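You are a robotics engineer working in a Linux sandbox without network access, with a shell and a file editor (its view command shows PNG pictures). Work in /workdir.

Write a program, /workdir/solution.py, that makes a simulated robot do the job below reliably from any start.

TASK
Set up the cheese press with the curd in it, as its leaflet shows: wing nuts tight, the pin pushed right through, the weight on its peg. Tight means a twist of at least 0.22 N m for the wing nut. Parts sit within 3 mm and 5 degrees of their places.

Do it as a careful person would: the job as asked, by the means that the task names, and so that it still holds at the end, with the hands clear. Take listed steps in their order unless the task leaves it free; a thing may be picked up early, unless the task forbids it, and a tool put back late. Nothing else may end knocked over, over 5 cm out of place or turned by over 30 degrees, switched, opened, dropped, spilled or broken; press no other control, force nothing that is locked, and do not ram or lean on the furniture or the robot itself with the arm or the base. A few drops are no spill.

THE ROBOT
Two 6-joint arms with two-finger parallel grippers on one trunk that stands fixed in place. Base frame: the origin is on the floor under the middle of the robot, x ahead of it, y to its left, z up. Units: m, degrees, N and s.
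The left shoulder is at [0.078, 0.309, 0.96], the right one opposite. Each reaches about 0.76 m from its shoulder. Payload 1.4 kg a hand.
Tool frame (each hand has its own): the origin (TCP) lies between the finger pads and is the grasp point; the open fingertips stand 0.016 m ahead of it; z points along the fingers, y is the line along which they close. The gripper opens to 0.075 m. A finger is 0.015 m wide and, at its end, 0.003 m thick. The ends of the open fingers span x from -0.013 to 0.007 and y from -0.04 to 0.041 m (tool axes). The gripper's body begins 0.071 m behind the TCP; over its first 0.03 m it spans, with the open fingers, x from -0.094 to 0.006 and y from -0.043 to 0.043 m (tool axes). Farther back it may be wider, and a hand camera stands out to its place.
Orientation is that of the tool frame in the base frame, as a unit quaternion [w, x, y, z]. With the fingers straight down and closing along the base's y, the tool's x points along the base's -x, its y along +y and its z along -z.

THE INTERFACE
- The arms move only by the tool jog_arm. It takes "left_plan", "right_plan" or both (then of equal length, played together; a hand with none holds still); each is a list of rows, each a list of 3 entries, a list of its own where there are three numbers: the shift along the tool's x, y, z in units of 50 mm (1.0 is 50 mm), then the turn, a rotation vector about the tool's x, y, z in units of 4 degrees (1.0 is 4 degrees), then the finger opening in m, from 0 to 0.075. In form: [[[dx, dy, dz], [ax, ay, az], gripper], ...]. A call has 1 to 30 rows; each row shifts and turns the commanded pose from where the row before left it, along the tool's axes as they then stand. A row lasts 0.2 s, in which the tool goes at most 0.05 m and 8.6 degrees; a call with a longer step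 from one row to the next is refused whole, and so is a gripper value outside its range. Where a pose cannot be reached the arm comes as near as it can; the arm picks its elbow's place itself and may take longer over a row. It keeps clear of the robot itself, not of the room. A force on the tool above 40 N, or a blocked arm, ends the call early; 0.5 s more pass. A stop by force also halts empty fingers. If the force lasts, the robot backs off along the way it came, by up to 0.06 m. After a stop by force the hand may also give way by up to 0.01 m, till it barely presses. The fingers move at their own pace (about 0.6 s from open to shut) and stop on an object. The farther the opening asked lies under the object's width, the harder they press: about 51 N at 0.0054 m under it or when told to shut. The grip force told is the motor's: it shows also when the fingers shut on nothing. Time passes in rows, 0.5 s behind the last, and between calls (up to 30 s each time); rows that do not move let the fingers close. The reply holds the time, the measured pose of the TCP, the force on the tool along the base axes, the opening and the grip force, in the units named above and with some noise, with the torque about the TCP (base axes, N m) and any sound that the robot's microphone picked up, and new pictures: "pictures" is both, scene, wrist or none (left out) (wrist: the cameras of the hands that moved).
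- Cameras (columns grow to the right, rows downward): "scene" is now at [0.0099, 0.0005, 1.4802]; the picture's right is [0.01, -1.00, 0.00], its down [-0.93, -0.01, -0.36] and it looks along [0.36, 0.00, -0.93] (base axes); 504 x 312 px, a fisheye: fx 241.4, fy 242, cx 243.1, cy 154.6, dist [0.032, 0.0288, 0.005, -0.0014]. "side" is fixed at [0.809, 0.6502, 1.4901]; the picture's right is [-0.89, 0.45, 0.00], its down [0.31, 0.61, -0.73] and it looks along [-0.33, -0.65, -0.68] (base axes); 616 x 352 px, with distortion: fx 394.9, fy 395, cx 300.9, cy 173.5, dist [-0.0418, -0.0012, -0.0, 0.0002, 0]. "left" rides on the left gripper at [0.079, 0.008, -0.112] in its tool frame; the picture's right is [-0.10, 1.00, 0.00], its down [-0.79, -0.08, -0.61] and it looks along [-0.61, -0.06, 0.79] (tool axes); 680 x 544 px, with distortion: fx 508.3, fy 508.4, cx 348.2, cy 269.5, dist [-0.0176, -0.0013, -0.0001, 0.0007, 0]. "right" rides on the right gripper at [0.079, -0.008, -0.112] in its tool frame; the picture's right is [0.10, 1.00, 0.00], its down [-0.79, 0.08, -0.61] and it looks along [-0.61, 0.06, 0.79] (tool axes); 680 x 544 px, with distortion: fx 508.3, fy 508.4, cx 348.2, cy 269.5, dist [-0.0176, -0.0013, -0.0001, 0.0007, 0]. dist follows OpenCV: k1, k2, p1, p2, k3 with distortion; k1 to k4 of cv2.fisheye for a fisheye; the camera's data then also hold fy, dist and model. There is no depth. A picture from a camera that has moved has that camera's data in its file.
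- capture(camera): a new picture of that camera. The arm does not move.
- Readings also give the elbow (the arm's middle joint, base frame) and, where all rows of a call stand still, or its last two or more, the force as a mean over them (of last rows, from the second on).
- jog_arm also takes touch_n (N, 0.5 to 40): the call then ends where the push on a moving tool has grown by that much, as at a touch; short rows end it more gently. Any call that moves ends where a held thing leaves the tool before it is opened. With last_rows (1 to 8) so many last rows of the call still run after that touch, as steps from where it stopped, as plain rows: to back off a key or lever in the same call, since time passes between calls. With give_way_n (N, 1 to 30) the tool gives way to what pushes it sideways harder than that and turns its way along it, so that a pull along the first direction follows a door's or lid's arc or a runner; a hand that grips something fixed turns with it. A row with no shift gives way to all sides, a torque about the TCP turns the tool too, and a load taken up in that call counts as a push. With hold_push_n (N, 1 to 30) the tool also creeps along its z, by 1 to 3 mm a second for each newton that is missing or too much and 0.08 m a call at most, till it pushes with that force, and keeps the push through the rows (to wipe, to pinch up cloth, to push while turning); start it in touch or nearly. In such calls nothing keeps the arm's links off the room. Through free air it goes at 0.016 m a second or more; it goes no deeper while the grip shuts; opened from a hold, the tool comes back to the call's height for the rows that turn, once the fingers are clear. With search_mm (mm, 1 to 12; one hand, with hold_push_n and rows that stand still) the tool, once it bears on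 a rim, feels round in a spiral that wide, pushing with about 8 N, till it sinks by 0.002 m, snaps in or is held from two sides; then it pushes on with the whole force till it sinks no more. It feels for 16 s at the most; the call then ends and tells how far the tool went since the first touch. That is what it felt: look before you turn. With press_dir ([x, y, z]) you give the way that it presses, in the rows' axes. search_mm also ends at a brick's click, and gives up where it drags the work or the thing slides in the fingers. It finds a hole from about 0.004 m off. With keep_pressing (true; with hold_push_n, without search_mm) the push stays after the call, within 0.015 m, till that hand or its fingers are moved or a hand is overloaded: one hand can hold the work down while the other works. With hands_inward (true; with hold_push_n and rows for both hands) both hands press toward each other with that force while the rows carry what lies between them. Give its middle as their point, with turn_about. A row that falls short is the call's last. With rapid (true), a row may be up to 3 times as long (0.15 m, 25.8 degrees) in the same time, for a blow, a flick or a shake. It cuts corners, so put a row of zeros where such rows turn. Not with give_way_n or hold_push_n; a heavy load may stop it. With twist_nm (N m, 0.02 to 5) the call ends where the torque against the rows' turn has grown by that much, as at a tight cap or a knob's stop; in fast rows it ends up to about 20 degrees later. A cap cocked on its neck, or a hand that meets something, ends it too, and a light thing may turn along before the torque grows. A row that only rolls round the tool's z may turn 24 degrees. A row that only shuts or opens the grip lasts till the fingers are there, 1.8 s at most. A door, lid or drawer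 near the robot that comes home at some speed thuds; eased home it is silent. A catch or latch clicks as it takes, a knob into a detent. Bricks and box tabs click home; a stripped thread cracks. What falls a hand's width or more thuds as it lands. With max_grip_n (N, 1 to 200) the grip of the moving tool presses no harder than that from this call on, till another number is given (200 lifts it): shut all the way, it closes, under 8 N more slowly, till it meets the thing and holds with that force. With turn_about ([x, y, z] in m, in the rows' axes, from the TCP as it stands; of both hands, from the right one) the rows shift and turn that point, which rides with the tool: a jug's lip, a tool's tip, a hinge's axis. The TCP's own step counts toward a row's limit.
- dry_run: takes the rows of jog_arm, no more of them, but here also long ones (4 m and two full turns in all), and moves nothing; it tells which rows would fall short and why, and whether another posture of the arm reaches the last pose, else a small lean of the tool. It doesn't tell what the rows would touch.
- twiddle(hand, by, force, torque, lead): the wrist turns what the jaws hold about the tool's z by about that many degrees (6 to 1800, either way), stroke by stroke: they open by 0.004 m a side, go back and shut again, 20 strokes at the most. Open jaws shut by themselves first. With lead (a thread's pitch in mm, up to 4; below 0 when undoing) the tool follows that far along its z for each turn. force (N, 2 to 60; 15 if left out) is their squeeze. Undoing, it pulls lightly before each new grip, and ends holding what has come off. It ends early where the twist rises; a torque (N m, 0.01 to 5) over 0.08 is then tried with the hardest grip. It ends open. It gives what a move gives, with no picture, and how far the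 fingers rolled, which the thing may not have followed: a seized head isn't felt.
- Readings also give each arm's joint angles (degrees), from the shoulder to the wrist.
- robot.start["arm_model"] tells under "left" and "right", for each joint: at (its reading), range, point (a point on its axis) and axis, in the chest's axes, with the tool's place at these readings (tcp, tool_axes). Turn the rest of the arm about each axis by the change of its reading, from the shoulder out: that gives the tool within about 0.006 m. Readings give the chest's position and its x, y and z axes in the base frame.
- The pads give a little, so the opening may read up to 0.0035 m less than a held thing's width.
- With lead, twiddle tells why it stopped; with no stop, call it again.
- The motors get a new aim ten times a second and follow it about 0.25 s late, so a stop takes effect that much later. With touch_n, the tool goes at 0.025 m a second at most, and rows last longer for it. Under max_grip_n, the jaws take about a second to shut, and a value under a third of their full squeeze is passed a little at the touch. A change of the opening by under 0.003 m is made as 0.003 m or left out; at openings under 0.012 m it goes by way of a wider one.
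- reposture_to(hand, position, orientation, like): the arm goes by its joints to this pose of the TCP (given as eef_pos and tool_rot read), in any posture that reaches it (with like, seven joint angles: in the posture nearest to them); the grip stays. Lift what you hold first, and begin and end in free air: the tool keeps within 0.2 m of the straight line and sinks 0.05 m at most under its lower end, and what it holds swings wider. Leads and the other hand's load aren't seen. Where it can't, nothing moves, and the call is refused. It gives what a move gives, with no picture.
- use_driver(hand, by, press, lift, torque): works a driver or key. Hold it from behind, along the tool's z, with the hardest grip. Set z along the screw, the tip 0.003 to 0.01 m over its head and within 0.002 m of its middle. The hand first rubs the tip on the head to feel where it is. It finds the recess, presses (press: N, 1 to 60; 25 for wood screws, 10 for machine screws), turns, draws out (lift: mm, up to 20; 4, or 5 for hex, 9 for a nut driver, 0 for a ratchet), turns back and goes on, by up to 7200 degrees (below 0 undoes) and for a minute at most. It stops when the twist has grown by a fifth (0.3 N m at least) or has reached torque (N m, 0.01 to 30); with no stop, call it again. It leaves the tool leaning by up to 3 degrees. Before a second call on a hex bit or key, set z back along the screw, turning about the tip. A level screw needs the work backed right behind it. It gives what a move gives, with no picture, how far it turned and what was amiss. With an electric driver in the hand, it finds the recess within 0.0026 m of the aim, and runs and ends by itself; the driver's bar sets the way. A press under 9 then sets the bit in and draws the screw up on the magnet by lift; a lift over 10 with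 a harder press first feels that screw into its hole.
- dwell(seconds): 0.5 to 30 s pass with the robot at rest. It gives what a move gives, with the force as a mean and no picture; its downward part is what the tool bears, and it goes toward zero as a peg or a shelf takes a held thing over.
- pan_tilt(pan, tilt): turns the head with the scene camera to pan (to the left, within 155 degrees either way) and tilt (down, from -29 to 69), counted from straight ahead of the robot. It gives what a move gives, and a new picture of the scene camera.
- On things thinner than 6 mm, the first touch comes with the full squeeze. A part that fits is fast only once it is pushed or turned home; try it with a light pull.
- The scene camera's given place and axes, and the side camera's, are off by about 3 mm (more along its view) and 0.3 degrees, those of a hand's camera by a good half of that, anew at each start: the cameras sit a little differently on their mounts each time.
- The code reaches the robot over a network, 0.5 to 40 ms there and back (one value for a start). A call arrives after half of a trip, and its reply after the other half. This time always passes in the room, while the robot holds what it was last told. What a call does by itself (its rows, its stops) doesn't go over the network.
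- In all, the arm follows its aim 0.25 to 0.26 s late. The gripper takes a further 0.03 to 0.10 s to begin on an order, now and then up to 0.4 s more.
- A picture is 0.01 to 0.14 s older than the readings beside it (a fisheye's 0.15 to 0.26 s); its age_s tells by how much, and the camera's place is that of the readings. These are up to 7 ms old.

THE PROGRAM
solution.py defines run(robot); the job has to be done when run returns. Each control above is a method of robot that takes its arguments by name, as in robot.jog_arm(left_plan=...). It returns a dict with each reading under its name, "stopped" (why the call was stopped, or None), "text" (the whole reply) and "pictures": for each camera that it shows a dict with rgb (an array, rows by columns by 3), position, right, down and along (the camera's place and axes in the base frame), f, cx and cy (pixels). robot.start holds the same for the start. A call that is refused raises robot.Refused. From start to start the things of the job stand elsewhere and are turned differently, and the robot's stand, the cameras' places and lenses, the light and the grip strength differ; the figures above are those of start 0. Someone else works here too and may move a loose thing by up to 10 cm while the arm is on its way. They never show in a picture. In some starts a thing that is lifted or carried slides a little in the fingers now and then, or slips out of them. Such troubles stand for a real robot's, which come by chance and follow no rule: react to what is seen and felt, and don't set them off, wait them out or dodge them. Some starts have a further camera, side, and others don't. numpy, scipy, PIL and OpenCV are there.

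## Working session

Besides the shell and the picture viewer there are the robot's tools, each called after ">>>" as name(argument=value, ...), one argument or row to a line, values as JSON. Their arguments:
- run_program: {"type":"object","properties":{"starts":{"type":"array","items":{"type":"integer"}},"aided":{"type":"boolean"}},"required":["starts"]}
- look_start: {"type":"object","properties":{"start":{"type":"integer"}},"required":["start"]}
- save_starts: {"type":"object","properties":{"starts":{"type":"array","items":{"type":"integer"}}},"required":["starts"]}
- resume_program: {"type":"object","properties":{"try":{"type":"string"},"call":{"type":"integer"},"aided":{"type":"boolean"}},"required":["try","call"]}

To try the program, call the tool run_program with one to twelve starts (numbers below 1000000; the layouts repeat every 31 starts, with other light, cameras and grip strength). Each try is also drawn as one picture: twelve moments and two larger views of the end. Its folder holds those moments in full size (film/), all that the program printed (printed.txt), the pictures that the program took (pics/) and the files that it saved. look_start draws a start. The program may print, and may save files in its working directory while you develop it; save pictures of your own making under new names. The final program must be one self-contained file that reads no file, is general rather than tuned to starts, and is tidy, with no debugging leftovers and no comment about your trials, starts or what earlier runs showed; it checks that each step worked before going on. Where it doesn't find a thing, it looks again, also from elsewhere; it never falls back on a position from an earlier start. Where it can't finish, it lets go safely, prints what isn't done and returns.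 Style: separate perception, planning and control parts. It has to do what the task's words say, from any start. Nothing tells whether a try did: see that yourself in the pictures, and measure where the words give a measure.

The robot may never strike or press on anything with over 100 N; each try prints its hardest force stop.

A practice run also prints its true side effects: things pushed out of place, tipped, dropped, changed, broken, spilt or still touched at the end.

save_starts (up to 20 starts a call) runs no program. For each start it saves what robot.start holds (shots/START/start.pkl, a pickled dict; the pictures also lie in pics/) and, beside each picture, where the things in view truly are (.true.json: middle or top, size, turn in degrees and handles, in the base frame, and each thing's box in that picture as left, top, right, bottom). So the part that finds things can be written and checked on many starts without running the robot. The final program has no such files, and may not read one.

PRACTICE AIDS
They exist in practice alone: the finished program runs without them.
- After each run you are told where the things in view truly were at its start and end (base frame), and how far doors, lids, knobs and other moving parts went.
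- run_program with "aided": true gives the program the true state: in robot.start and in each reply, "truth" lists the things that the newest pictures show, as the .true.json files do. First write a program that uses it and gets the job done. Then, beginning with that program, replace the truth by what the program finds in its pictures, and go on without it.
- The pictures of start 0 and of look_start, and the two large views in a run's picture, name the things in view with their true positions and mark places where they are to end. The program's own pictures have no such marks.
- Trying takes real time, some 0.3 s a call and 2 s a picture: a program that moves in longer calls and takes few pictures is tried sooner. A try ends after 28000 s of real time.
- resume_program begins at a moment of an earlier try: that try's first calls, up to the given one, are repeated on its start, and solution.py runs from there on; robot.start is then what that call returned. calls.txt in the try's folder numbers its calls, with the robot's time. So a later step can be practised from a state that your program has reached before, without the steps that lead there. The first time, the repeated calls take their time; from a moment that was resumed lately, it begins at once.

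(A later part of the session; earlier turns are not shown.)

View /workdir/tmp/m0.png

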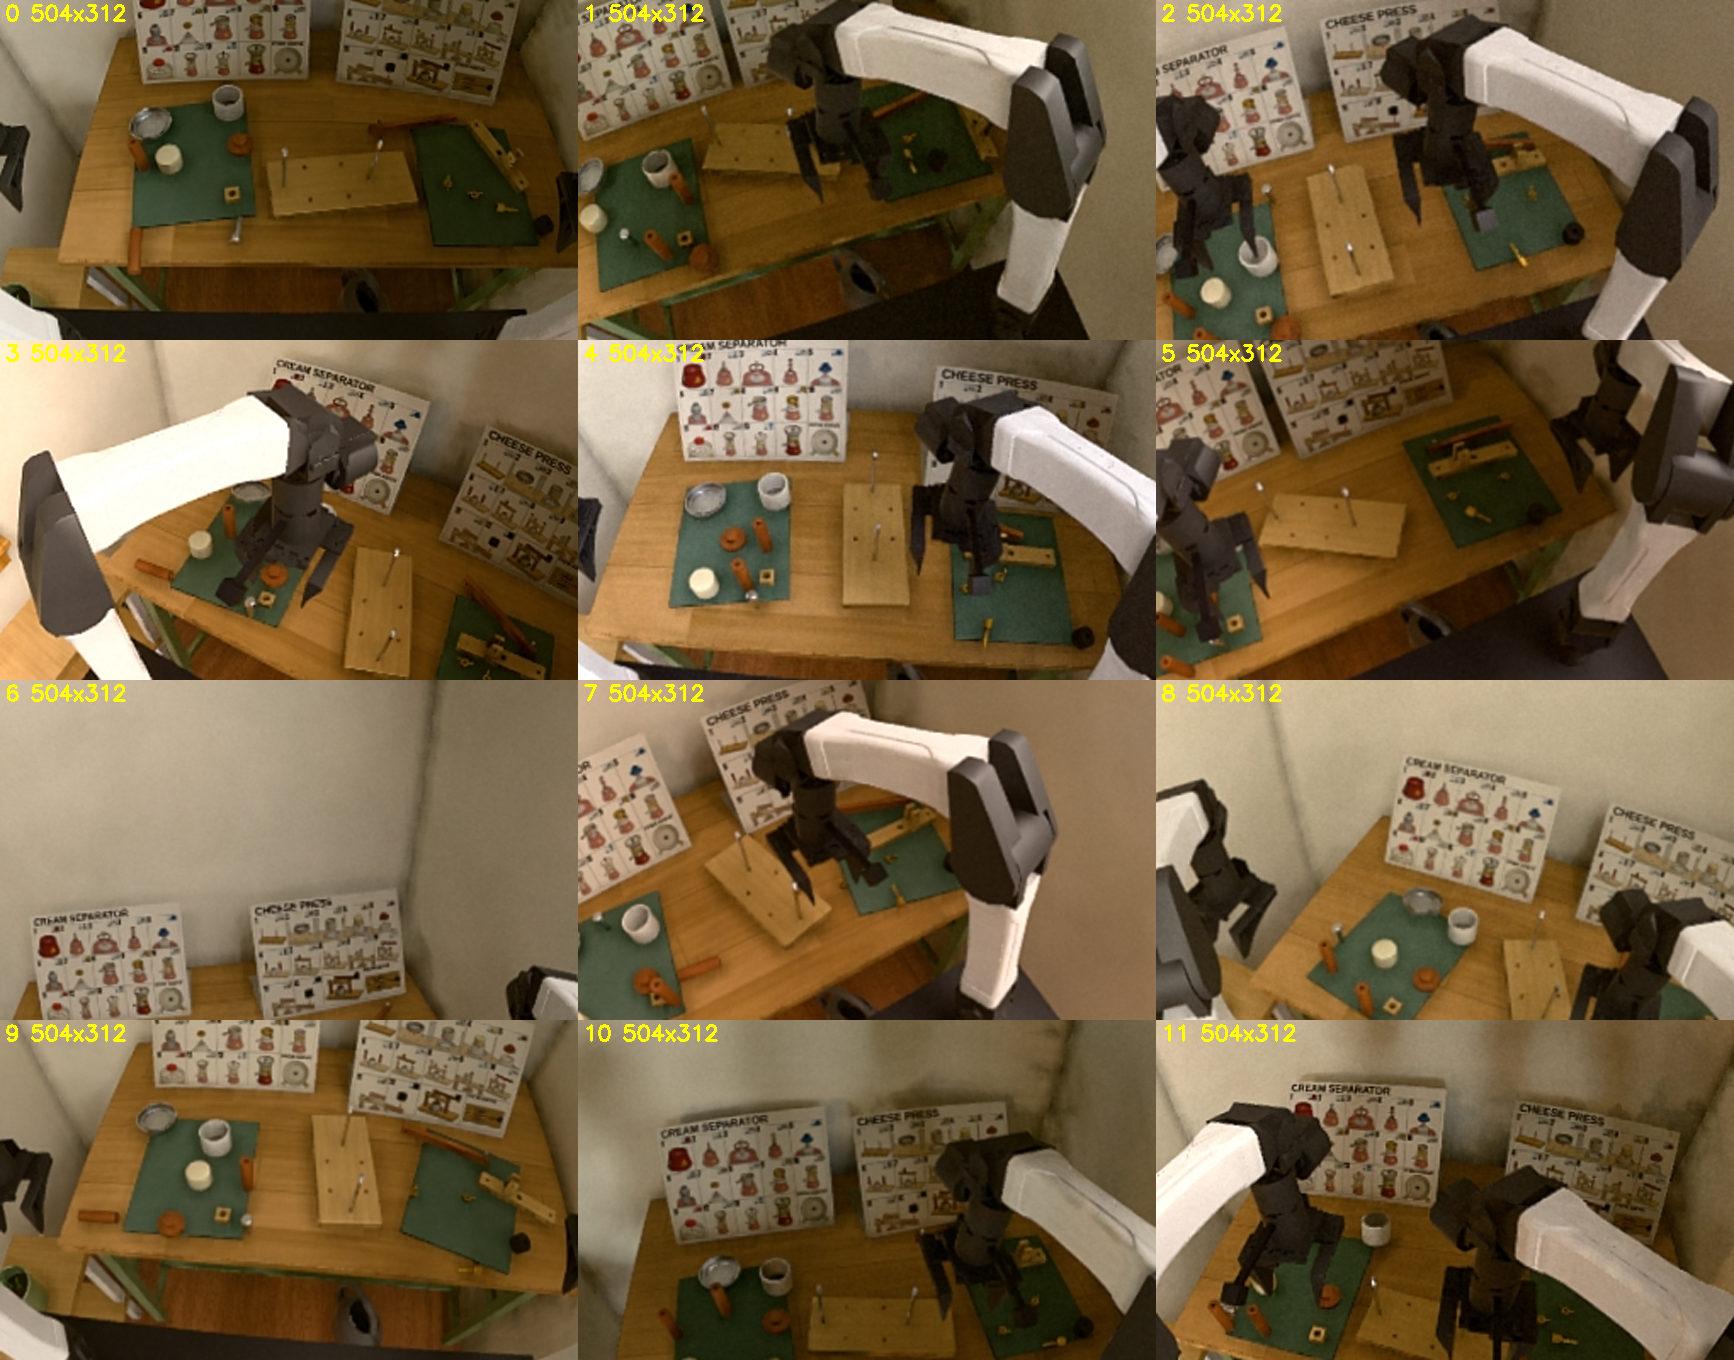

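```bash
cd /workdir; cat > tmp/tab.py <<'EOF'
import sys; sys.path.insert(0,'tmp')
from truth import load
import pickle
names=['cheese press base','whey dish','cheese mould','cheese curd','round follower','press pillar','press plunger','press bridge','press lever','pivot pin','iron weight','wing nut','curd board','lever board']
T={s:load(s) for s in range(31)}
for n in names:
    print('==',n)
    o=[]
    for s in range(31):
        for x in T[s]:
            if x['name']==n:
                c=x['centre']; o.append('%d:(%d,%d,%d)y%d%s'%(s,c[0]*1000,c[1]*1000,c[2]*1000,x['yaw'],' T%d'%x['tilt'] if x['tilt'] else ''))
    print('  '.join(o))
print(set(x['name'] for s in T for x in T[s]))
print(set((x['name'],tuple(x['size'])) for s in T for x in T[s]))
EOF
python3 tmp/tab.py
```

```text
== cheese press base
0:(460,-135,817)y-83  1:(585,-31,817)y-113  2:(475,31,817)y2  3:(500,44,817)y18  4:(490,-5,817)y-176  5:(505,-26,817)y-123  6:(589,20,817)y-15  7:(551,-132,817)y14  8:(505,-10,817)y-157  9:(582,-101,817)y6  10:(454,-135,817)y-100  11:(414,61,817)y-98  12:(555,-14,817)y-13  13:(530,-17,817)y5  14:(474,53,817)y-6  15:(453,54,817)y-156  16:(448,-40,817)y109  17:(457,8,817)y-9  18:(542,-213,817)y18  19:(476,69,817)y-151  20:(467,-90,817)y-83  21:(464,26,817)y1  22:(520,17,817)y-5  23:(474,-190,817)y83  24:(440,36,817)y-4  25:(508,-41,817)y-165  26:(432,-168,817)y-100  27:(520,-155,817)y-158  28:(529,-19,817)y150  29:(509,-81,817)y-154  30:(429,-45,817)y100
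== whey dish
0:(622,292,759)y92  1:(682,418,758)y-10 T10  2:(524,464,758)y95 T10  3:(661,460,758)y40 T11  4:(581,387,759)y-115  5:(668,343,759)y-70 T12  6:(700,464,759)y-150  7:(660,352,759)y-118  8:(660,327,759)y140 T12  9:(692,351,759)y-62  10:(647,215,759)y158  11:(647,412,758)y-4 T11  12:(581,413,759)y-17  13:(496,405,759)y-64  14:(664,383,759)y93  15:(554,466,759)y-50  16:(651,394,759)y111  17:(596,380,759)y-73  18:(592,168,759)y-2  19:(349,475,759)y-96  20:(553,352,759)y-133  21:(584,382,759)y-96  22:(600,388,759)y177  23:(478,271,757)y119 T10  24:(561,440,759)y44  25:(502,358,759)y162  26:(602,262,759)y-99  27:(605,214,759)y-7  28:(617,460,758)y126 T11  29:(678,372,757)y-4 T10  30:(640,397,759)y-119
== cheese mould
0:(665,112,776)y-64  1:(615,224,776)y-73  2:(442,224,776)y-3  3:(642,257,776)y54  4:(597,222,776)y178  5:(578,194,776)y78  6:(691,278,776)y-53  7:(596,148,776)y108  8:(612,204,776)y94  9:(621,190,776)y-91  10:(603,78,776)y94  11:(654,247,773)y136 T13  12:(657,149,773)y30 T14  13:(600,295,776)y81  14:(599,250,776)y-138  15:(535,323,776)y-66  16:(640,165,776)y127  17:(557,190,776)y9  18:(588,28,776)y3  19:(662,471,773)y-85 T14  20:(615,110,776)y-95  21:(524,251,776)y-121  22:(664,218,773)y140 T15  23:(486,26,776)y55  24:(426,220,774)y-167 T17  25:(571,181,776)y58  26:(558,112,776)y84  27:(599,68,776)y126  28:(642,213,776)y-57  29:(602,136,776)y-128  30:(603,134,773)y148 T14
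== cheese curd
0:(514,230,770)y89  1:(552,401,770)y-128  2:(389,327,770)y-45  3:(448,466,770)y84  4:(362,333,770)y171  5:(491,390,770)y-85  6:(526,458,770)y-131  7:(448,354,770)y-19  8:(475,337,770)y118  9:(519,210,770)y16  10:(390,265,770)y-149  11:(465,465,770)y40  12:(447,239,770)y150  13:(413,357,770)y-67  14:(527,378,770)y106  15:(413,380,770)y170  16:(411,346,770)y75  17:(457,350,770)y59  18:(440,224,770)y-81  19:(454,526,767)y-108 T21  20:(425,222,770)y-110  21:(405,371,770)y144  22:(402,310,770)y131  23:(328,210,770)y153  24:(398,429,770)y-87  25:(397,338,770)y-85  26:(489,245,770)y2  27:(452,357,765)y171 T15  28:(373,384,770)y123  29:(540,230,770)y95  30:(494,324,770)y-104
== round follower
0:(558,80,763)y3  1:(376,164,761)y-132 T18  2:(280,191,763)y-31  3:(463,282,763)y114  4:(478,298,763)y4  5:(458,283,763)y81  6:(590,260,763)y-73  7:(472,180,763)y-2  8:(457,229,763)y-101  9:(403,251,763)y-143  10:(500,85,763)y32  11:(457,307,763)y-138  12:(343,290,763)y-122  13:(482,244,763)y-26  14:(383,268,763)y18  15:(301,351,763)y-34  16:(464,208,763)y-67  17:(309,428,760)y4 T16  18:(319,213,759)y-84 T14  19:(532,367,763)y8  20:(507,234,763)y-7  21:(321,324,763)y5  22:(329,165,763)y39  23:(288,-11,760)y22 T17  24:(432,335,763)y-129  25:(383,145,763)y101  26:(412,58,763)y151  27:(421,209,763)y107  28:(437,255,763)y89  29:(504,116,763)y111  30:(436,421,760)y-112 T17
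== press pillar
0:(510,291,796)y-69  0:(310,282,753)y-85 T90  1:(414,239,796)y-20  1:(525,174,796)y156  2:(369,400,796)y-106  2:(279,333,796)y-66  3:(346,531,753)y-174 T90  3:(519,431,796)y-153  4:(464,220,796)y134  4:(370,244,796)y19  5:(421,355,796)y-148  5:(332,361,786)y-129  6:(426,399,796)y-21  6:(457,303,796)y-171  7:(403,139,796)y120  7:(444,67,753)y173 T90  8:(342,312,796)y60  8:(402,435,796)y28  9:(510,103,796)y-88  9:(414,423,753)y180 T90  10:(545,197,796)y-92  10:(496,309,796)y-179  11:(351,418,796)y2  11:(344,509,796)y-143  12:(468,462,753)y10 T90  12:(482,137,796)y-157  13:(396,410,796)y-2  13:(326,250,796)y-133  14:(404,427,796)y30  14:(476,501,753)y7 T90  15:(407,273,796)y155  15:(599,353,796)y92  16:(566,293,796)y35  16:(370,240,796)y-118  17:(433,199,796)y9  17:(540,259,796)y10  18:(494,-13,786)y144  18:(419,-14,786)y25  19:(398,198,753)y179 T90  19:(330,362,796)y147  20:(737,244,753)y-91 T90  20:(379,348,796)y179  21:(651,305,753)y-83 T90  21:(457,459,796)y104  22:(469,222,796)y147  22:(382,386,796)y-146  23:(278,114,796)y-52  23:(623,143,753)y87 T90  24:(457,413,796)y-76  24:(298,318,796)y179  25:(328,311,796)y-45  25:(274,358,796)y170  26:(438,131,796)y-101  26:(308,217,796)y172  27:(502,162,796)y123  27:(293,275,786)y176  28:(557,289,796)y-84  28:(495,472,786)y-152  29:(689,106,796)y-127  29:(396,427,753)y-1 T90  30:(464,109,781)y-177 T90  30:(635,276,796)y-177
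== press plunger
0:(356,77,749)y89 T85  1:(463,309,779)y-155  2:(597,189,769)y9  3:(357,276,779)y158  4:(330,220,769)y5  5:(350,263,779)y-159  6:(468,211,769)y81  7:(651,233,779)y92  8:(478,458,779)y166  9:(404,90,769)y93  10:(359,136,779)y165  11:(389,545,749)y174 T85  12:(440,335,779)y-6  13:(295,344,779)y-114  14:(417,371,779)y131  15:(348,292,779)y97  16:(332,389,769)y-139  17:(441,149,769)y70  18:(493,41,779)y93  19:(398,306,779)y168  20:(578,187,779)y-106  21:(379,218,779)y-112  22:(524,371,779)y6  23:(325,149,779)y3  24:(331,452,779)y8  25:(395,213,779)y161  26:(387,245,779)y-84  27:(399,51,749)y9 T85  28:(361,281,779)y89  29:(482,395,749)y173 T85  30:(351,421,769)y-141
== press bridge
0:(559,-521,780)y27  1:(518,-498,777)y-6 T14  2:(536,-339,780)y92  3:(518,-239,780)y-86  4:(480,-300,780)y-90  5:(536,-380,780)y-92  6:(552,-390,780)y-94  7:(543,-482,780)y93  8:(551,-419,780)y-81  9:(557,-524,780)y-114  10:(582,-478,780)y94  11:(584,-367,780)y1  12:(589,-411,780)y-173  13:(493,-312,780)y-107  14:(567,-283,780)y109  15:(516,-332,780)y-103  16:(538,-500,776)y2 T17  17:(486,-334,780)y-85  18:(538,-524,780)y-96  19:(564,-258,780)y-89  20:(580,-420,780)y-94  21:(494,-197,780)y96  22:(504,-467,780)y-94  23:(458,-496,780)y-91  24:(429,-345,780)y-91  25:(462,-402,780)y-88  26:(500,-509,780)y-77  27:(478,-399,780)y-90  28:(564,-292,780)y-108  29:(597,-459,780)y96  30:(534,-483,780)y85
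== press lever
0:(631,-318,769)y104  1:(610,-323,769)y105  2:(605,-324,769)y79  3:(619,-206,769)y-118  4:(559,-222,769)y73  5:(601,-406,769)y90  6:(682,-363,769)y-52  7:(648,-454,769)y72  8:(644,-178,759)y-8  9:(687,-352,769)y-107  10:(675,-378,766)y79 T15  11:(633,-136,769)y-103  12:(602,-251,769)y81  13:(553,-407,769)y-129  14:(667,-276,769)y-69  15:(573,-433,769)y86  16:(655,-216,769)y-127 T6  17:(586,-386,769)y67  18:(644,-597,769)y100  19:(669,-343,769)y-118  20:(706,-409,769)y126  21:(632,-255,747)y-97 T90  22:(634,-256,769)y-93  23:(485,-624,769)y-2  24:(595,-355,767)y-120 T8  25:(584,-362,769)y77  26:(610,-365,767)y84 T10  27:(617,-502,767)y-127 T7  28:(692,-302,747)y89 T90  29:(729,-277,764)y84 T17  30:(639,-371,769)y-100
== pivot pin
0:(413,-505,758)y172  1:(457,-302,758)y89  2:(316,-290,754)y-75 T14  3:(328,-227,758)y-6  4:(297,-233,758)y77  5:(394,-317,758)y123  6:(385,-212,748)y-3  7:(385,-371,758)y-102  8:(377,-225,758)y-118  9:(365,-374,748)y-177 T120  10:(349,-499,758)y1  11:(440,-204,758)y177  12:(321,-407,748)y154  13:(358,-233,758)y-62  14:(373,-303,758)y61  15:(360,-304,758)y-131  16:(341,-383,758)y104  17:(292,-318,758)y2  18:(408,-484,758)y108  19:(429,-242,758)y-175  20:(442,-411,758)y-14  21:(319,-208,758)y-179  22:(329,-346,748)y148 T60  23:(268,-474,758)y102  24:(320,-312,758)y174  25:(324,-386,758)y105  26:(396,-556,758)y11  27:(340,-381,758)y136  28:(373,-273,758)y150  29:(391,-316,753)y-124 T11  30:(336,-333,758)y-60
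== iron weight
0:(374,-594,760)y121 T17  1:(440,-357,764)y161  2:(326,-423,764)y152  3:(385,-372,764)y30  4:(296,-445,760)y89 T17  5:(343,-430,764)y99  6:(464,-431,760)y-125 T19  7:(394,-531,764)y125  8:(353,-348,764)y-116  9:(436,-505,761)y-9 T21  10:(369,-588,764)y144  11:(358,-316,760)y-41 T18  12:(386,-431,764)y6  13:(328,-302,764)y125  14:(444,-312,764)y-78  15:(336,-431,762)y139 T24  16:(377,-477,764)y71  17:(336,-495,760)y143 T17  18:(385,-631,764)y-117  19:(395,-388,764)y-113  20:(400,-534,764)y-176  21:(335,-406,762)y-163 T25  22:(400,-458,764)y-4  23:(262,-571,764)y-131  24:(301,-430,764)y60  25:(294,-530,764)y40  26:(370,-638,764)y-177  27:(313,-479,764)y-39  28:(388,-357,764)y-15  29:(461,-470,764)y-90  30:(413,-402,764)y72
== wing nut
0:(469,-369,759)y-12  0:(443,-428,759)y-89  1:(525,-244,759)y163  1:(518,-321,759)y-88  2:(457,-232,759)y20  2:(445,-376,759)y-7  3:(469,-162,759)y-86  3:(456,-217,759)y-169  4:(390,-197,759)y88  4:(424,-271,759)y-47  5:(460,-287,759)y-92  5:(462,-420,759)y-89  6:(536,-166,759)y25  6:(497,-315,759)y-57  7:(476,-287,749)y-38  7:(476,-410,759)y-102  8:(481,-203,759)y-98  8:(498,-269,759)y55  9:(533,-258,759)y169  9:(537,-386,759)y84  10:(400,-390,759)y-118  11:(481,-153,759)y73  11:(511,-206,759)y72  12:(444,-267,759)y-84  12:(444,-362,759)y105  13:(444,-168,759)y158  13:(443,-296,759)y-142  14:(461,-176,759)y-153  15:(460,-173,752)y-125 T31  15:(414,-229,759)y65  16:(469,-256,759)y95  16:(455,-387,759)y98  17:(381,-220,759)y85  17:(393,-344,759)y163  18:(473,-376,752)y103 T44  18:(440,-545,759)y12  19:(477,-187,759)y7  19:(495,-224,759)y-179  20:(487,-297,759)y51  20:(533,-408,759)y112  21:(401,-170,759)y69  21:(408,-345,759)y-1  22:(455,-276,759)y79  22:(550,-310,759)y-166  23:(332,-367,759)y41  23:(410,-483,759)y-80  24:(417,-194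,749)y9  24:(486,-355,759)y86  25:(386,-279,759)y148  25:(382,-460,759)y-43  26:(423,-371,748)y-171 T90  26:(410,-471,759)y87  27:(418,-342,759)y153  27:(421,-459,759)y114  28:(433,-216,759)y179  28:(460,-316,759)y-88  29:(504,-258,752)y-107 T25  29:(506,-381,759)y-90  30:(516,-257,752)y93 T44  30:(501,-324,759)y-82
== curd board
0:(534,188,753)y-83  1:(545,280,753)y-90  2:(431,321,753)y-87  3:(504,364,753)y-83  4:(491,306,753)y-82  5:(501,305,753)y-95  6:(575,362,753)y-84  7:(547,238,753)y-97  8:(495,327,753)y-101  9:(545,230,753)y-90  10:(504,187,753)y-87  11:(481,380,753)y-92  12:(491,268,753)y-81  13:(464,302,753)y-67  14:(521,324,753)y-78  15:(439,357,753)y-82  16:(506,276,753)y-87  17:(455,292,753)y-87  18:(495,130,753)y-90  19:(486,384,753)y-91  20:(527,223,753)y-90  21:(437,332,753)y-88  22:(491,276,753)y-92  23:(395,130,753)y-90  24:(427,360,753)y-87  25:(428,270,753)y-85  26:(444,165,753)y-99  27:(463,206,753)y-95  28:(491,327,753)y-90  29:(545,230,753)y-90  30:(495,280,753)y-90
== lever board
0:(488,-445,745)y-89  1:(545,-350,745)y-90  2:(472,-322,745)y-88  3:(483,-242,745)y-86  4:(445,-300,745)y-90  5:(501,-378,745)y-92  6:(549,-297,745)y-97  7:(516,-438,745)y-102  8:(513,-299,745)y-98  9:(554,-393,745)y-107  10:(505,-484,745)y-88  11:(530,-259,745)y-89  12:(499,-351,745)y-84  13:(460,-302,745)y-107  14:(517,-225,745)y-78  15:(482,-324,745)y-103  16:(495,-350,745)y-90  17:(452,-337,745)y-85  18:(503,-521,745)y-96  19:(529,-259,745)y-89  20:(545,-417,745)y-94  21:(432,-278,745)y-96  22:(512,-347,745)y-90  23:(423,-495,745)y-91  24:(421,-336,745)y-91  25:(427,-403,745)y-88  26:(465,-516,745)y-77  27:(442,-440,745)y-90  28:(505,-332,745)y-88  29:(551,-399,745)y-90  30:(483,-399,745)y-88
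{'pivot pin', 'cheese press base', 'lever board', 'press lever', 'iron weight', 'whey dish', 'seedling pot', 'press bridge', 'curd board', 'wing nut', 'press plunger', 'press pillar', 'cheese curd', 'cheese mould', 'round follower'}
{('press plunger', (0.022, 0.022, 0.058)), ('press bridge', (0.208, 0.038, 0.061)), ('iron weight', (0.044, 0.044, 0.028)), ('cheese mould', (0.067, 0.067, 0.052)), ('press lever', (0.23, 0.014, 0.038)), ('wing nut', (0.037, 0.017, 0.018)), ('round follower', (0.058, 0.058, 0.026)), ('cheese curd', (0.054, 0.054, 0.04)), ('seedling pot', (0.12, 0.12, 0.109)), ('pivot pin', (0.018, 0.055, 0.016)), ('press pillar', (0.026, 0.026, 0.092)), ('curd board', (0.26, 0.32, 0.026)), ('cheese press base', (0.3, 0.13, 0.155)), ('whey dish', (0.1, 0.1, 0.018)), ('lever board', (0.26, 0.32, 0.01))}
```

>>> look_start(
  start=4,
)

```text
t: 0.0
left_eef_pos: [0.256, 0.4744, 0.9928]
left_tool_rot: [0.001, -0.007, 1.0, 0.0]
left_wrist_force: [-0.2, -0.1, 1.1]
left_wrist_torque: [-0.01, -0.01, 0.02]
left_finger_gap: 0.0749
left_gripper_force: 0.2
left_joint angles: [-36.2, 5.4, 0.0, 96.0, 78.6, 89.9, -35.4]
left_elbow: [0.096, 0.3259, 1.223]
right_eef_pos: [0.3126, -0.1104, 0.9661]
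right_tool_rot: [-0.003, -0.006, 1.0, 0.005]
right_wrist_force: [-0.8, 1.1, -0.2]
right_wrist_torque: [0.0, 0.03, -0.01]
right_finger_gap: 0.0749
right_gripper_force: 0.1
right_joint angles: [32.3, 17.7, 0.0, 87.4, 75.0, 89.3, 31.6]
right_elbow: [0.145, -0.2462, 1.2121]
chest position: [0.0, -0.0, 0.9599]
chest axes: [[1.0, 0.0, 0.0], [0.0, 1.0, 0.0], [0.0, 0.0, 1.0]]
head pan, tilt: [3.9, 65.4]
pictures: runs/003_start4/pics/000_scene.png, runs/003_start4/pics/000_right.png, runs/003_start4/pics/000_left.png, runs/003_start4/pics/000_side.png
```

View /workdir/runs/003_start4/pics/000_side.png

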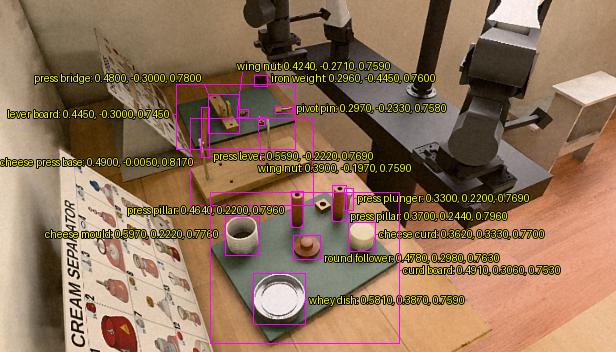

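```bash
cd /workdir; python3 -c "
import pickle
for s in range(31):
    d=pickle.load(open(f'shots/{s}/start.pkl','rb'))
    p=d['pictures']
    print(s,d['left_eef_pos'],d['right_eef_pos'],d['head pan, tilt'],p['scene']['position'],p['scene']['f'],p['left']['f'],p['right']['f'],p['left']['rgb'].shape,list(p), d['chest position'])
"
```

```text
0 [0.2853, 0.4305, 1.002] [0.2363, -0.4923, 0.9633] [0.5, 68.8] [9.9000e-03 5.0000e-04 1.4802e+00] 241.4 508.3 508.3 (544, 680, 3) ['scene', 'right', 'left', 'side'] [0.0001, -0.0002, 0.9599]
1 [0.2679, 0.461, 1.0198] [0.3115, -0.1121, 0.9666] [-18.4, 68.8] [ 0.0071 -0.0176  1.4802] 241.4 508.3 508.3 (544, 680, 3) ['scene', 'right', 'left', 'side'] [0.0002, -0.0002, 0.9601]
2 [0.3391, 0.2012, 0.9665] [0.3044, -0.1309, 1.0043] [-15.2, 64.5] [ 0.0137 -0.0163  1.4832] 241.4 508.3 508.3 (544, 680, 3) ['scene', 'right', 'left', 'side'] [0.0, 0.0, 0.96]
3 [0.2855, 0.1791, 1.0237] [0.2889, -0.4195, 0.9899] [29.5, 59.0] [0.013  0.0334 1.4907] 241.4 508.3 508.3 (544, 680, 3) ['scene', 'right', 'left', 'side'] [0.0003, -0.0, 0.9601]
4 [0.256, 0.4744, 0.9928] [0.3126, -0.1104, 0.9661] [3.9, 65.4] [0.0141 0.0041 1.4836] 241.4 508.3 508.3 (544, 680, 3) ['scene', 'right', 'left', 'side'] [0.0, -0.0, 0.9599]
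5 [0.3001, 0.1389, 0.9659] [0.2649, -0.463, 0.9633] [-25.0, 68.8] [ 0.0047 -0.0237  1.4802] 241.4 508.3 508.3 (544, 680, 3) ['scene', 'right', 'left', 'side'] [0.0, -0.0001, 0.96]
6 [0.2506, 0.4793, 1.0106] [0.2721, -0.4446, 0.9627] [-9.7, 35.6] [ 0.0405 -0.0148  1.523 ] 241.4 508.3 508.3 (544, 680, 3) ['scene', 'right', 'left', 'side'] [0.0002, 0.0001, 0.9601]
7 [0.2846, 0.4247, 0.9642] [0.3405, -0.1981, 0.9654] [-30.3, 62.5] [ 0.009  -0.0322  1.4867] 241.4 508.3 508.3 (544, 680, 3) ['scene', 'right', 'left', 'side'] [-0.0001, -0.0, 0.96]
8 [0.2423, 0.4881, 1.0109] [0.3147, -0.1087, 0.966] [23.0, 52.0] [0.0231 0.0293 1.4994] 241.4 508.3 508.3 (544, 680, 3) ['scene', 'right', 'left', 'side'] [-0.0, -0.0001, 0.96]
9 [0.273, 0.4471, 0.9638] [0.252, -0.479, 0.9642] [5.1, 68.8] [0.0097 0.0049 1.4802] 241.4 508.3 508.3 (544, 680, 3) ['scene', 'right', 'left', 'side'] [0.0, 0.0001, 0.96]
10 [0.2878, 0.4303, 0.9948] [0.3223, -0.2272, 1.0] [-8.7, 53.0] [ 0.0273 -0.0112  1.4982] 241.4 508.3 508.3 (544, 680, 3) ['scene', 'right', 'left', 'side'] [-0.0, -0.0, 0.9598]
11 [0.3005, 0.2536, 1.0213] [0.2701, -0.02, 0.9868] [10.1, 54.9] [0.0251 0.0127 1.4958] 241.4 508.3 508.3 (544, 680, 3) ['scene', 'right', 'left', 'side'] [-0.0, -0.0001, 0.96]
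12 [0.2704, 0.4505, 0.9647] [0.3469, -0.1896, 0.9657] [0.7, 68.8] [9.9000e-03 7.0000e-04 1.4802e+00] 241.4 508.3 508.3 (544, 680, 3) ['scene', 'right', 'left', 'side'] [-0.0001, -0.0, 0.9601]
13 [0.3488, 0.1906, 0.9668] [0.2643, -0.4642, 0.9632] [-17.5, 68.8] [ 0.0073 -0.0168  1.4801] 241.4 508.3 508.3 (544, 680, 3) ['scene', 'right', 'left', 'side'] [0.0001, 0.0001, 0.96]
14 [0.3381, 0.2062, 0.9658] [0.2836, -0.427, 0.9636] [12.8, 54.9] [0.0243 0.0159 1.4957] 241.4 508.3 508.3 (544, 680, 3) ['scene', 'right', 'left', 'side'] [-0.0002, 0.0001, 0.9599]
15 [0.3029, 0.1337, 0.9661] [0.276, -0.4473, 1.0167] [-18.9, 65.7] [ 0.0106 -0.0193  1.4833] 241.4 508.3 508.3 (544, 680, 3) ['scene', 'right', 'left', 'side'] [0.0001, 0.0001, 0.96]
16 [0.2606, 0.4649, 0.9631] [0.2638, -0.4582, 1.0138] [-26.2, 68.8] [ 0.0042 -0.0247  1.4802] 241.4 508.3 508.3 (544, 680, 3) ['scene', 'right', 'left', 'side'] [0.0, 0.0001, 0.9599]
17 [0.2634, 0.4647, 0.9635] [0.2977, -0.1472, 0.9654] [-24.8, 68.8] [ 0.0047 -0.0234  1.4802] 241.4 508.3 508.3 (544, 680, 3) ['scene', 'right', 'left', 'side'] [0.0, -0.0001, 0.9599]
18 [0.3064, 0.3791, 0.9673] [0.186, -0.5219, 0.9654] [-14.3, 68.8] [ 0.0082 -0.0138  1.4801] 241.4 508.3 508.3 (544, 680, 3) ['scene', 'right', 'left', 'side'] [-0.0, 0.0001, 0.9601]
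19 [0.2325, 0.4958, 0.9637] [0.2872, -0.4288, 0.9654] [19.3, 68.8] [0.0068 0.0185 1.4802] 241.4 508.3 508.3 (544, 680, 3) ['scene', 'right', 'left', 'side'] [-0.0002, 0.0, 0.96]
20 [0.2821, 0.4404, 1.0143] [0.2455, -0.4873, 0.9641] [-17.5, 68.8] [ 0.0073 -0.0168  1.4802] 241.4 508.3 508.3 (544, 680, 3) ['scene', 'right', 'left', 'side'] [-0.0, 0.0001, 0.9599]
21 [0.3449, 0.1891, 0.966] [0.3142, -0.106, 0.9663] [-1.5, 36.8] [ 0.0411 -0.0024  1.5211] 241.4 508.3 508.3 (544, 680, 3) ['scene', 'right', 'left', 'side'] [-0.0001, 0.0001, 0.9601]
22 [0.3346, 0.2136, 0.965] [0.2741, -0.4496, 1.0073] [-13.3, 68.8] [ 0.0084 -0.013   1.4802] 241.4 508.3 508.3 (544, 680, 3) ['scene', 'right', 'left', 'side'] [0.0001, 0.0001, 0.96]
23 [0.3041, 0.381, 0.9609] [0.3525, -0.2789, 0.9661] [-13.5, 68.8] [ 0.0083 -0.013   1.4801] 241.4 508.3 508.3 (544, 680, 3) ['scene', 'right', 'left', 'side'] [-0.0001, 0.0001, 0.9601]
24 [0.3432, 0.1967, 0.9659] [0.3088, -0.1191, 0.9662] [20.9, 61.2] [0.015  0.0233 1.4881] 241.4 508.3 508.3 (544, 680, 3) ['scene', 'right', 'left', 'side'] [-0.0001, 0.0, 0.9598]
25 [0.2643, 0.4607, 1.0142] [0.3048, -0.1317, 0.9658] [-10.4, 44.7] [ 0.0342 -0.0147  1.5095] 241.4 508.3 508.3 (544, 680, 3) ['scene', 'right', 'left', 'side'] [0.0, -0.0001, 0.9599]
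26 [0.2937, 0.4144, 0.9612] [0.3164, -0.2336, 0.9646] [-14.8, 52.8] [ 0.0258 -0.019   1.4984] 241.4 508.3 508.3 (544, 680, 3) ['scene', 'right', 'left', 'side'] [0.0, 0.0001, 0.9599]
27 [0.2896, 0.4209, 0.9637] [0.3496, -0.1889, 0.9659] [-27.0, 68.8] [ 0.0038 -0.0254  1.4801] 241.4 508.3 508.3 (544, 680, 3) ['scene', 'right', 'left', 'side'] [-0.0001, 0.0, 0.9599]
28 [0.3419, 0.1997, 0.9656] [0.3152, -0.1075, 0.9659] [-17.6, 68.8] [ 0.0073 -0.0169  1.4802] 241.4 508.3 508.3 (544, 680, 3) ['scene', 'right', 'left', 'side'] [-0.0, -0.0001, 0.9601]
29 [0.3016, 0.1415, 1.02] [0.2561, -0.4688, 0.9641] [16.5, 53.1] [0.0249 0.0211 1.498 ] 241.4 508.3 508.3 (544, 680, 3) ['scene', 'right', 'left', 'side'] [-0.0, -0.0001, 0.9601]
30 [0.2689, 0.454, 0.9641] [0.2591, -0.4722, 1.0058] [9.3, 38.1] [0.0392 0.0139 1.5191] 241.4 508.3 508.3 (544, 680, 3) ['scene', 'right', 'left', 'side'] [-0.0002, -0.0, 0.96]
```

```bash
mkdir -p /workdir/dev; cd /workdir; cat > dev/xlib.py <<'EOF'
import numpy as np, cv2, pickle, time, os
from scipy.spatial.transform import Rotation as Rot
def quat2R(q): return Rot.from_quat([q[1],q[2],q[3],q[0]]).as_matrix()
def R2quat(R):
    q=Rot.from_matrix(R).as_quat(); return [float(q[3]),float(q[0]),float(q[1]),float(q[2])]
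def rv(v): return Rot.from_rotvec(v).as_matrix()
DOWN=np.diag([-1.,1,-1])
def ori(yaw=0,pitch=0,roll=0):
    # pitch>0: fingers swing forward
    return rv([0,0,np.radians(yaw)])@rv([0,-np.radians(pitch),0])@rv([np.radians(roll),0,0])@DOWN
class X:
    def __init__(s,robot):
        s.r=robot; s.last=robot.start; s.log=[]
        s.cmd={h:s.pose(h) for h in('left','right')}
        s.grip={h:0.075 for h in('left','right')}
    def pose(s,h): return np.array(s.last[h+'_eef_pos']),quat2R(s.last[h+'_tool_rot'])
    def rec(s,r,tag=''):
        s.last=r; s.log.append((tag,r)); return r
    def rows(s,p0,R0,p1,R1,g,step=0.04,ang=8):
        w=Rot.from_matrix(R0.T@R1).as_rotvec()
        n=int(max(1,np.ceil(np.linalg.norm(p1-p0)/step),np.ceil(np.degrees(np.linalg.norm(w))/ang)))
        out=[]
        for i in range(n):
            R=R0@rv(w*i/n)
            out.append([list(map(float,R.T@(p1-p0)/n/0.05)),list(map(float,np.degrees(w)/n/4)),g])
        return out
    def go(s,h,p,R,g=None,pictures='none',still=0,tag='',step=0.04,**kw):
        if g is not None: s.grip[h]=g
        p=np.array(p,float)
        p0,R0=s.cmd[h]
        rows=s.rows(p0,R0,p,R,s.grip[h],step)+[[[0,0,0],[0,0,0],s.grip[h]]]*still
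        while rows:
            r=s.r.jog_arm(**{h+'_plan':rows[:30]},pictures=pictures if len(rows)<=30 else 'none',**kw); rows=rows[30:]
            s.rec(r,tag)
        s.cmd[h]=(p,R)
        pm,Rm=s.pose(h)
        print(tag,h,'t',r['t'],'err',np.round((pm-p)*1000,1),np.round(np.degrees(Rot.from_matrix(Rm@R.T).as_rotvec()),2),'q',r[h+'_joint angles'],'F',r[h+'_wrist_force'],r['stopped'])
        return r
    def save(s,name='log.pkl'): pickle.dump(s.log,open(name,'wb'))
EOF
cat > solution.py <<'EOF'
import sys, os
print(os.getcwd(), os.listdir('.'), os.path.exists('/workdir/dev/xlib.py'), sys.version)
EOF
cat dev/xlib.py >> solution.py
cat >> solution.py <<'EOF'
def run(robot):
    x=X(robot)
    print([m for m in dir(robot) if not m.startswith('_')])
    r=x.go('right',[0.35,-0.3,1.05],ori(),tag='a')
    print(r['text'])
    for i in range(3):
        r=x.go('right',[0.35,-0.3,1.05],ori(),tag='same')
    r=x.go('right',[0.50,-0.3,1.08],ori(0,45),pictures='both',still=2,tag='leaf')
    print(r['text'])
    r=x.go('right',[0.62,-0.2,1.06],ori(0,45),pictures='wrist',still=2,tag='leaf')
    r=x.go('right',[0.62,-0.3,1.06],ori(0,45),pictures='wrist',still=2,tag='leaf')
    r=x.go('right',[0.62,-0.4,1.06],ori(0,45),pictures='wrist',still=2,tag='leaf')
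    r=x.go('right',[0.64,-0.4,0.96],ori(0,45),pictures='wrist',still=2,tag='leaf')
    r=x.go('right',[0.64,-0.3,0.96],ori(0,45),pictures='wrist',still=2,tag='leaf')
    r=x.go('right',[0.64,-0.2,0.96],ori(0,45),pictures='wrist',still=2,tag='leaf')
    t=time.time(); a=np.random.rand(1000,1000); a@a; print('matmul',time.time()-t, os.cpu_count())
    x.save()
EOF
```

```text
(no output)
```

>>> run_program(
  starts=[4],
  aided=true,
)

```text
start 4: the program ran to its end; ended at 15 s after 11 calls; force stops 0; side effects: none; picture: runs/004_start4/film.png
truly, at the start (base frame, m): cheese press base middle [0.49, -0.005, 0.817], turned -176.0 degrees; whey dish middle [0.581, 0.387, 0.759], turned -115.0 degrees; cheese mould middle [0.597, 0.222, 0.776], turned 178.0 degrees; cheese curd middle [0.362, 0.333, 0.77], turned 171.0 degrees; round follower middle [0.478, 0.298, 0.763], turned 4.0 degrees; press pillar middle [0.464, 0.22, 0.796], turned 134.0 degrees; press pillar middle [0.37, 0.244, 0.796], turned 19.0 degrees; press bridge middle [0.48, -0.3, 0.78], turned -90.0 degrees; press plunger middle [0.33, 0.22, 0.769], turned 5.0 degrees; press lever middle [0.559, -0.222, 0.769], turned 73.0 degrees; pivot pin middle [0.297, -0.233, 0.758], turned 77.0 degrees; iron weight middle [0.296, -0.445, 0.76], turned 89.0 degrees; wing nut middle [0.39, -0.197, 0.759], turned 88.0 degrees; wing nut middle [0.424, -0.271, 0.759], turned -47.0 degrees; lever board middle [0.445, -0.3, 0.745], turned -90.0 degrees; curd board middle [0.491, 0.306, 0.753], turned -82.0 degrees
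truly, at the end (base frame, m): cheese press base middle [0.49, -0.005, 0.817], turned -176.0 degrees; whey dish middle [0.581, 0.387, 0.759], turned -115.0 degrees; cheese mould middle [0.597, 0.222, 0.776], turned 178.0 degrees; cheese curd middle [0.362, 0.333, 0.77], turned 171.0 degrees; round follower middle [0.478, 0.298, 0.763], turned 4.0 degrees; press pillar middle [0.464, 0.22, 0.796], turned 134.0 degrees; press pillar middle [0.37, 0.244, 0.796], turned 19.0 degrees; press bridge middle [0.48, -0.3, 0.78], turned -90.0 degrees; press plunger middle [0.33, 0.22, 0.769], turned 5.0 degrees; press lever middle [0.559, -0.222, 0.769], turned 73.0 degrees; pivot pin middle [0.297, -0.233, 0.758], turned 77.0 degrees; iron weight middle [0.296, -0.445, 0.76], turned 89.0 degrees; wing nut middle [0.39, -0.197, 0.759], turned 88.0 degrees; wing nut middle [0.424, -0.271, 0.759], turned -47.0 degrees; cheese press leaflet middle [0.719, -0.324, 0.873], turned -90.0 degrees; lever board middle [0.445, -0.3, 0.745], turned -90.0 degrees
s far as the arm can: row 5 (row 5: joint 4 at its end (1 is at the shoulder); short by 0.02 m and 0.0 degrees)
right joints allow a turn about the tool's z of: [110.0, -130.0]
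chest position: [0.0, -0.0, 0.9599]
chest axes: [[1.0, 0.0, 0.0], [0.0, 1.0, 0.0], [0.0, 0.0, 1.0]]
head pan, tilt: [3.9, 65.4]
same right t 2.3 err [ -9.6  49.8 -32.2] [-0.11  1.6  -0.46] q [8.6, 14.5, 0.0, 79.9, 87.2, 89.8, 9.0] F [-1.2, 1.0, -3.1] None
same right t 3.1 err [ -9.6  49.8 -32.2] [-0.11  1.6  -0.46] q [8.6, 14.5, 0.0, 79.9, 87.2, 89.8, 9.0] F [-0.9, 0.0, -3.5] None
same right t 3.8 err [ -9.6  49.8 -32.2] [-0.11  1.6  -0.46] q [8.6, 14.5, 0.0, 79.9, 87.2, 89.8, 9.0] F [0.0, 0.5, -3.2] None
leaf right t 5.9 err [ -9.6  55.3 -28.6] [0.87 1.57 0.61] q [8.5, 6.7, 0.0, 89.3, 40.7, 94.8, 6.3] F [6.4, 1.4, 3.7] None
t: 5.9
left_eef_pos: [0.256, 0.4744, 0.9928]
left_tool_rot: [0.001, -0.007, 1.0, 0.0]
left_wrist_force: [0.2, 0.2, -0.6]
left_mean force: [0.25, -0.39, -0.18]
left_wrist_torque: [-0.02, 0.01, -0.03]
left_finger_gap: 0.0749
left_gripper_force: 0.1
left_joint angles: [-36.2, 5.4, 0.0, 96.0, 78.6, 89.9, -35.4]
left_elbow: [0.096, 0.3259, 1.223]
right_eef_pos: [0.4904, -0.2447, 1.0514]
right_tool_rot: [0.37, -0.002, 0.929, 0.009]
right_wrist_force: [6.4, 1.4, 3.7]
right_mean force: [6.25, 1.77, 3.21]
right_wrist_torque: [0.05, 0.08, -0.03]
right_finger_gap: 0.0749
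right_gripper_force: 0.0
right_joint angles: [8.5, 6.7, 0.0, 89.3, 40.7, 94.8, 6.3]
right_elbow: [0.1102, -0.2921, 1.222]
right joints allow a turn about the tool's z of: [110.0, -120.0]
chest position: [0.0, -0.0, 0.9599]
chest axes: [[1.0, 0.0, 0.0], [0.0, 1.0, 0.0], [0.0, 0.0, 1.0]]
head pan, tilt: [3.9, 65.4]
leaf right t 7.7 err [-12.1  47.7 -17.1] [ 0.43 -0.8   1.05] q [17.5, 40.4, 0.0, 44.5, 50.5, 101.4, 11.9] F [-9.8, -4.0, -5.0] None
leaf right t 9.2 err [-10.9  48.2 -35.6] [ 0.1   1.46 -0.83] q [6.0, 35.2, 0.0, 56.3, 45.2, 94.6, 5.0] F [9.6, 0.8, 4.2] None
leaf right t 10.8 err [-12.7  49.9 -39.6] [ 0.46  1.93 -0.8 ] q [-6.1, 34.9, 0.0, 57.5, 44.7, 86.1, -3.6] F [-3.9, 1.0, -3.4] None
leaf right t 12.3 err [ -9.5  47.5 -10.6] [ 0.16 -0.8  -0.68] q [-6.1, 37.4, 0.0, 71.1, 25.8, 85.9, -3.7] F [0.8, 0.3, 1.8] None
leaf right t 13.9 err [-10.2  51.8 -16.4] [ 0.2  -0.28  1.32] q [5.8, 37.7, 0.0, 71.7, 25.3, 93.1, 3.3] F [-1.5, 0.5, 1.6] None
leaf right t 15.4 err [-11.4  51.1 -14.8] [ 0.51 -1.05  1.45] q [17.1, 42.3, 0.0, 63.9, 28.8, 100.9, 11.4] F [-9.8, -3.4, -3.0] None
matmul 0.05922365188598633 2
```

```bash
cd /workdir; ls -R runs/004_start4 | head -60; head -40 runs/004_start4/printed.txt; cat runs/004_start4/calls.txt | cut -c1-300
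```

```text
runs/004_start4:
calls.txt
film
film.png
log.pkl
pics
printed.txt
solution.py

runs/004_start4/film:
00_0s.png
01_0s.png
02_6s.png
03_6s.png
04_6s.png
05_6s.png
06_12s.png
07_12s.png
08_12s.png
09_12s.png
10_15s.png
11_15s.png

runs/004_start4/pics:
000_left.json
000_left.png
000_right.json
000_right.png
000_scene.json
000_scene.png
000_side.json
000_side.png
005_right.json
005_right.png
005_scene.json
005_scene.png
006_right.json
006_right.png
007_right.json
007_right.png
008_right.json
008_right.png
009_right.json
009_right.png
011_right.json
011_right.png
012_right.json
012_right.png
/workdir/runs/004_start4 ['.link', 'solution.py', 'printed.txt', 'pics'] True 3.13.15 (main, Aug  5 2026, 12:25:43) [GCC 15.3.0]
['Refused', 'start']
a right t 1.6 err [ -8.3  50.5 -32.4] [ 0.    1.26 -1.03] q [8.6, 14.5, 0.0, 79.9, 86.9, 89.8, 9.6] F [-1.4, 0.6, -2.9] None
t: 1.6
left_eef_pos: [0.2561, 0.4744, 0.9928]
left_tool_rot: [0.001, -0.007, 1.0, 0.0]
left_wrist_force: [-0.3, 0.5, 0.4]
left_wrist_torque: [0.0, 0.02, 0.0]
left_finger_gap: 0.0749
left_gripper_force: 0.0
left_joint angles: [-36.1, 5.4, 0.0, 96.0, 78.6, 89.9, -35.4]
left_elbow: [0.096, 0.3259, 1.223]
right_eef_pos: [0.3417, -0.2495, 1.0176]
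right_tool_rot: [-0.011, 0.009, 1.0, 0.0]
right_wrist_force: [-1.4, 0.6, -2.9]
right_wrist_torque: [-0.01, -0.07, -0.05]
right_finger_gap: 0.0749
right_gripper_force: 0.0
right_joint angles: [8.6, 14.5, 0.0, 79.9, 86.9, 89.8, 9.6]
right_elbow: [0.1449, -0.2871, 1.2159]
right hand out of reach, approached as far as the arm can: row 5 (row 5: joint 4 at its end (1 is at the shoulder); short by 0.02 m and 0.0 degrees)
right joints allow a turn about the tool's z of: [110.0, -130.0]
chest position: [0.0, -0.0, 0.9599]
chest axes: [[1.0, 0.0, 0.0], [0.0, 1.0, 0.0], [0.0, 0.0, 1.0]]
head pan, tilt: [3.9, 65.4]
same right t 2.3 err [ -9.6  49.8 -32.2] [-0.11  1.6  -0.46] q [8.6, 14.5, 0.0, 79.9, 87.2, 89.8, 9.0] F [-1.2, 1.0, -3.1] None
same right t 3.1 err [ -9.6  49.8 -32.2] [-0.11  1.6  -0.46] q [8.6, 14.5, 0.0, 79.9, 87.2, 89.8, 9.0] F [-0.9, 0.0, -3.5] None
same right t 3.8 err [ -9.6  49.8 -32.2] [-0.11  1.6  -0.46] q [8.6, 14.5, 0.0, 79.9, 87.2, 89.8, 9.0] F [0.0, 0.5, -3.2] None
leaf right t 5.9 err [ -9.6  55.3 -28.6] [0.87 1.57 0.61] q [8.5, 6.7, 0.0, 89.3, 40.7, 94.8, 6.3] F [6.4, 1.4, 3.7] None
t: 5.9
left_eef_pos: [0.256, 0.4744, 0.9928]
left_tool_rot: [0.001, -0.007, 1.0, 0.0]
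left_wrist_force: [0.2, 0.2, -0.6]
left_mean force: [0.25, -0.39, -0.18]
left_wrist_torque: [-0.02, 0.01, -0.03]
left_finger_gap: 0.0749
left_gripper_force: 0.1
left_joint angles: [-36.2, 5.4, 0.0, 96.0, 78.6, 89.9, -35.4]
left_elbow: [0.096, 0.3259, 1.223]
right_eef_pos: [0.4904, -0.2447, 1.0514]
1 1.6 s jog_arm
2 2.3 s jog_arm
3 3.1 s jog_arm
4 3.8 s jog_arm
5 5.9 s jog_arm
6 7.7 s jog_arm
7 9.2 s jog_arm
8 10.8 s jog_arm
9 12.3 s jog_arm
10 13.9 s jog_arm
11 15.4 s jog_arm
```

```bash
cd /workdir; python3 -c "
import cv2,numpy as np
ims=[cv2.imread(f'runs/004_start4/pics/{n}_right.png')[::-1,::-1] for n in ['005','007','008','009','011','012']]
cv2.imwrite('tmp/a.png',np.vstack([np.hstack(ims[:3]),np.hstack(ims[3:])]))"
```

```text
(no output)
```

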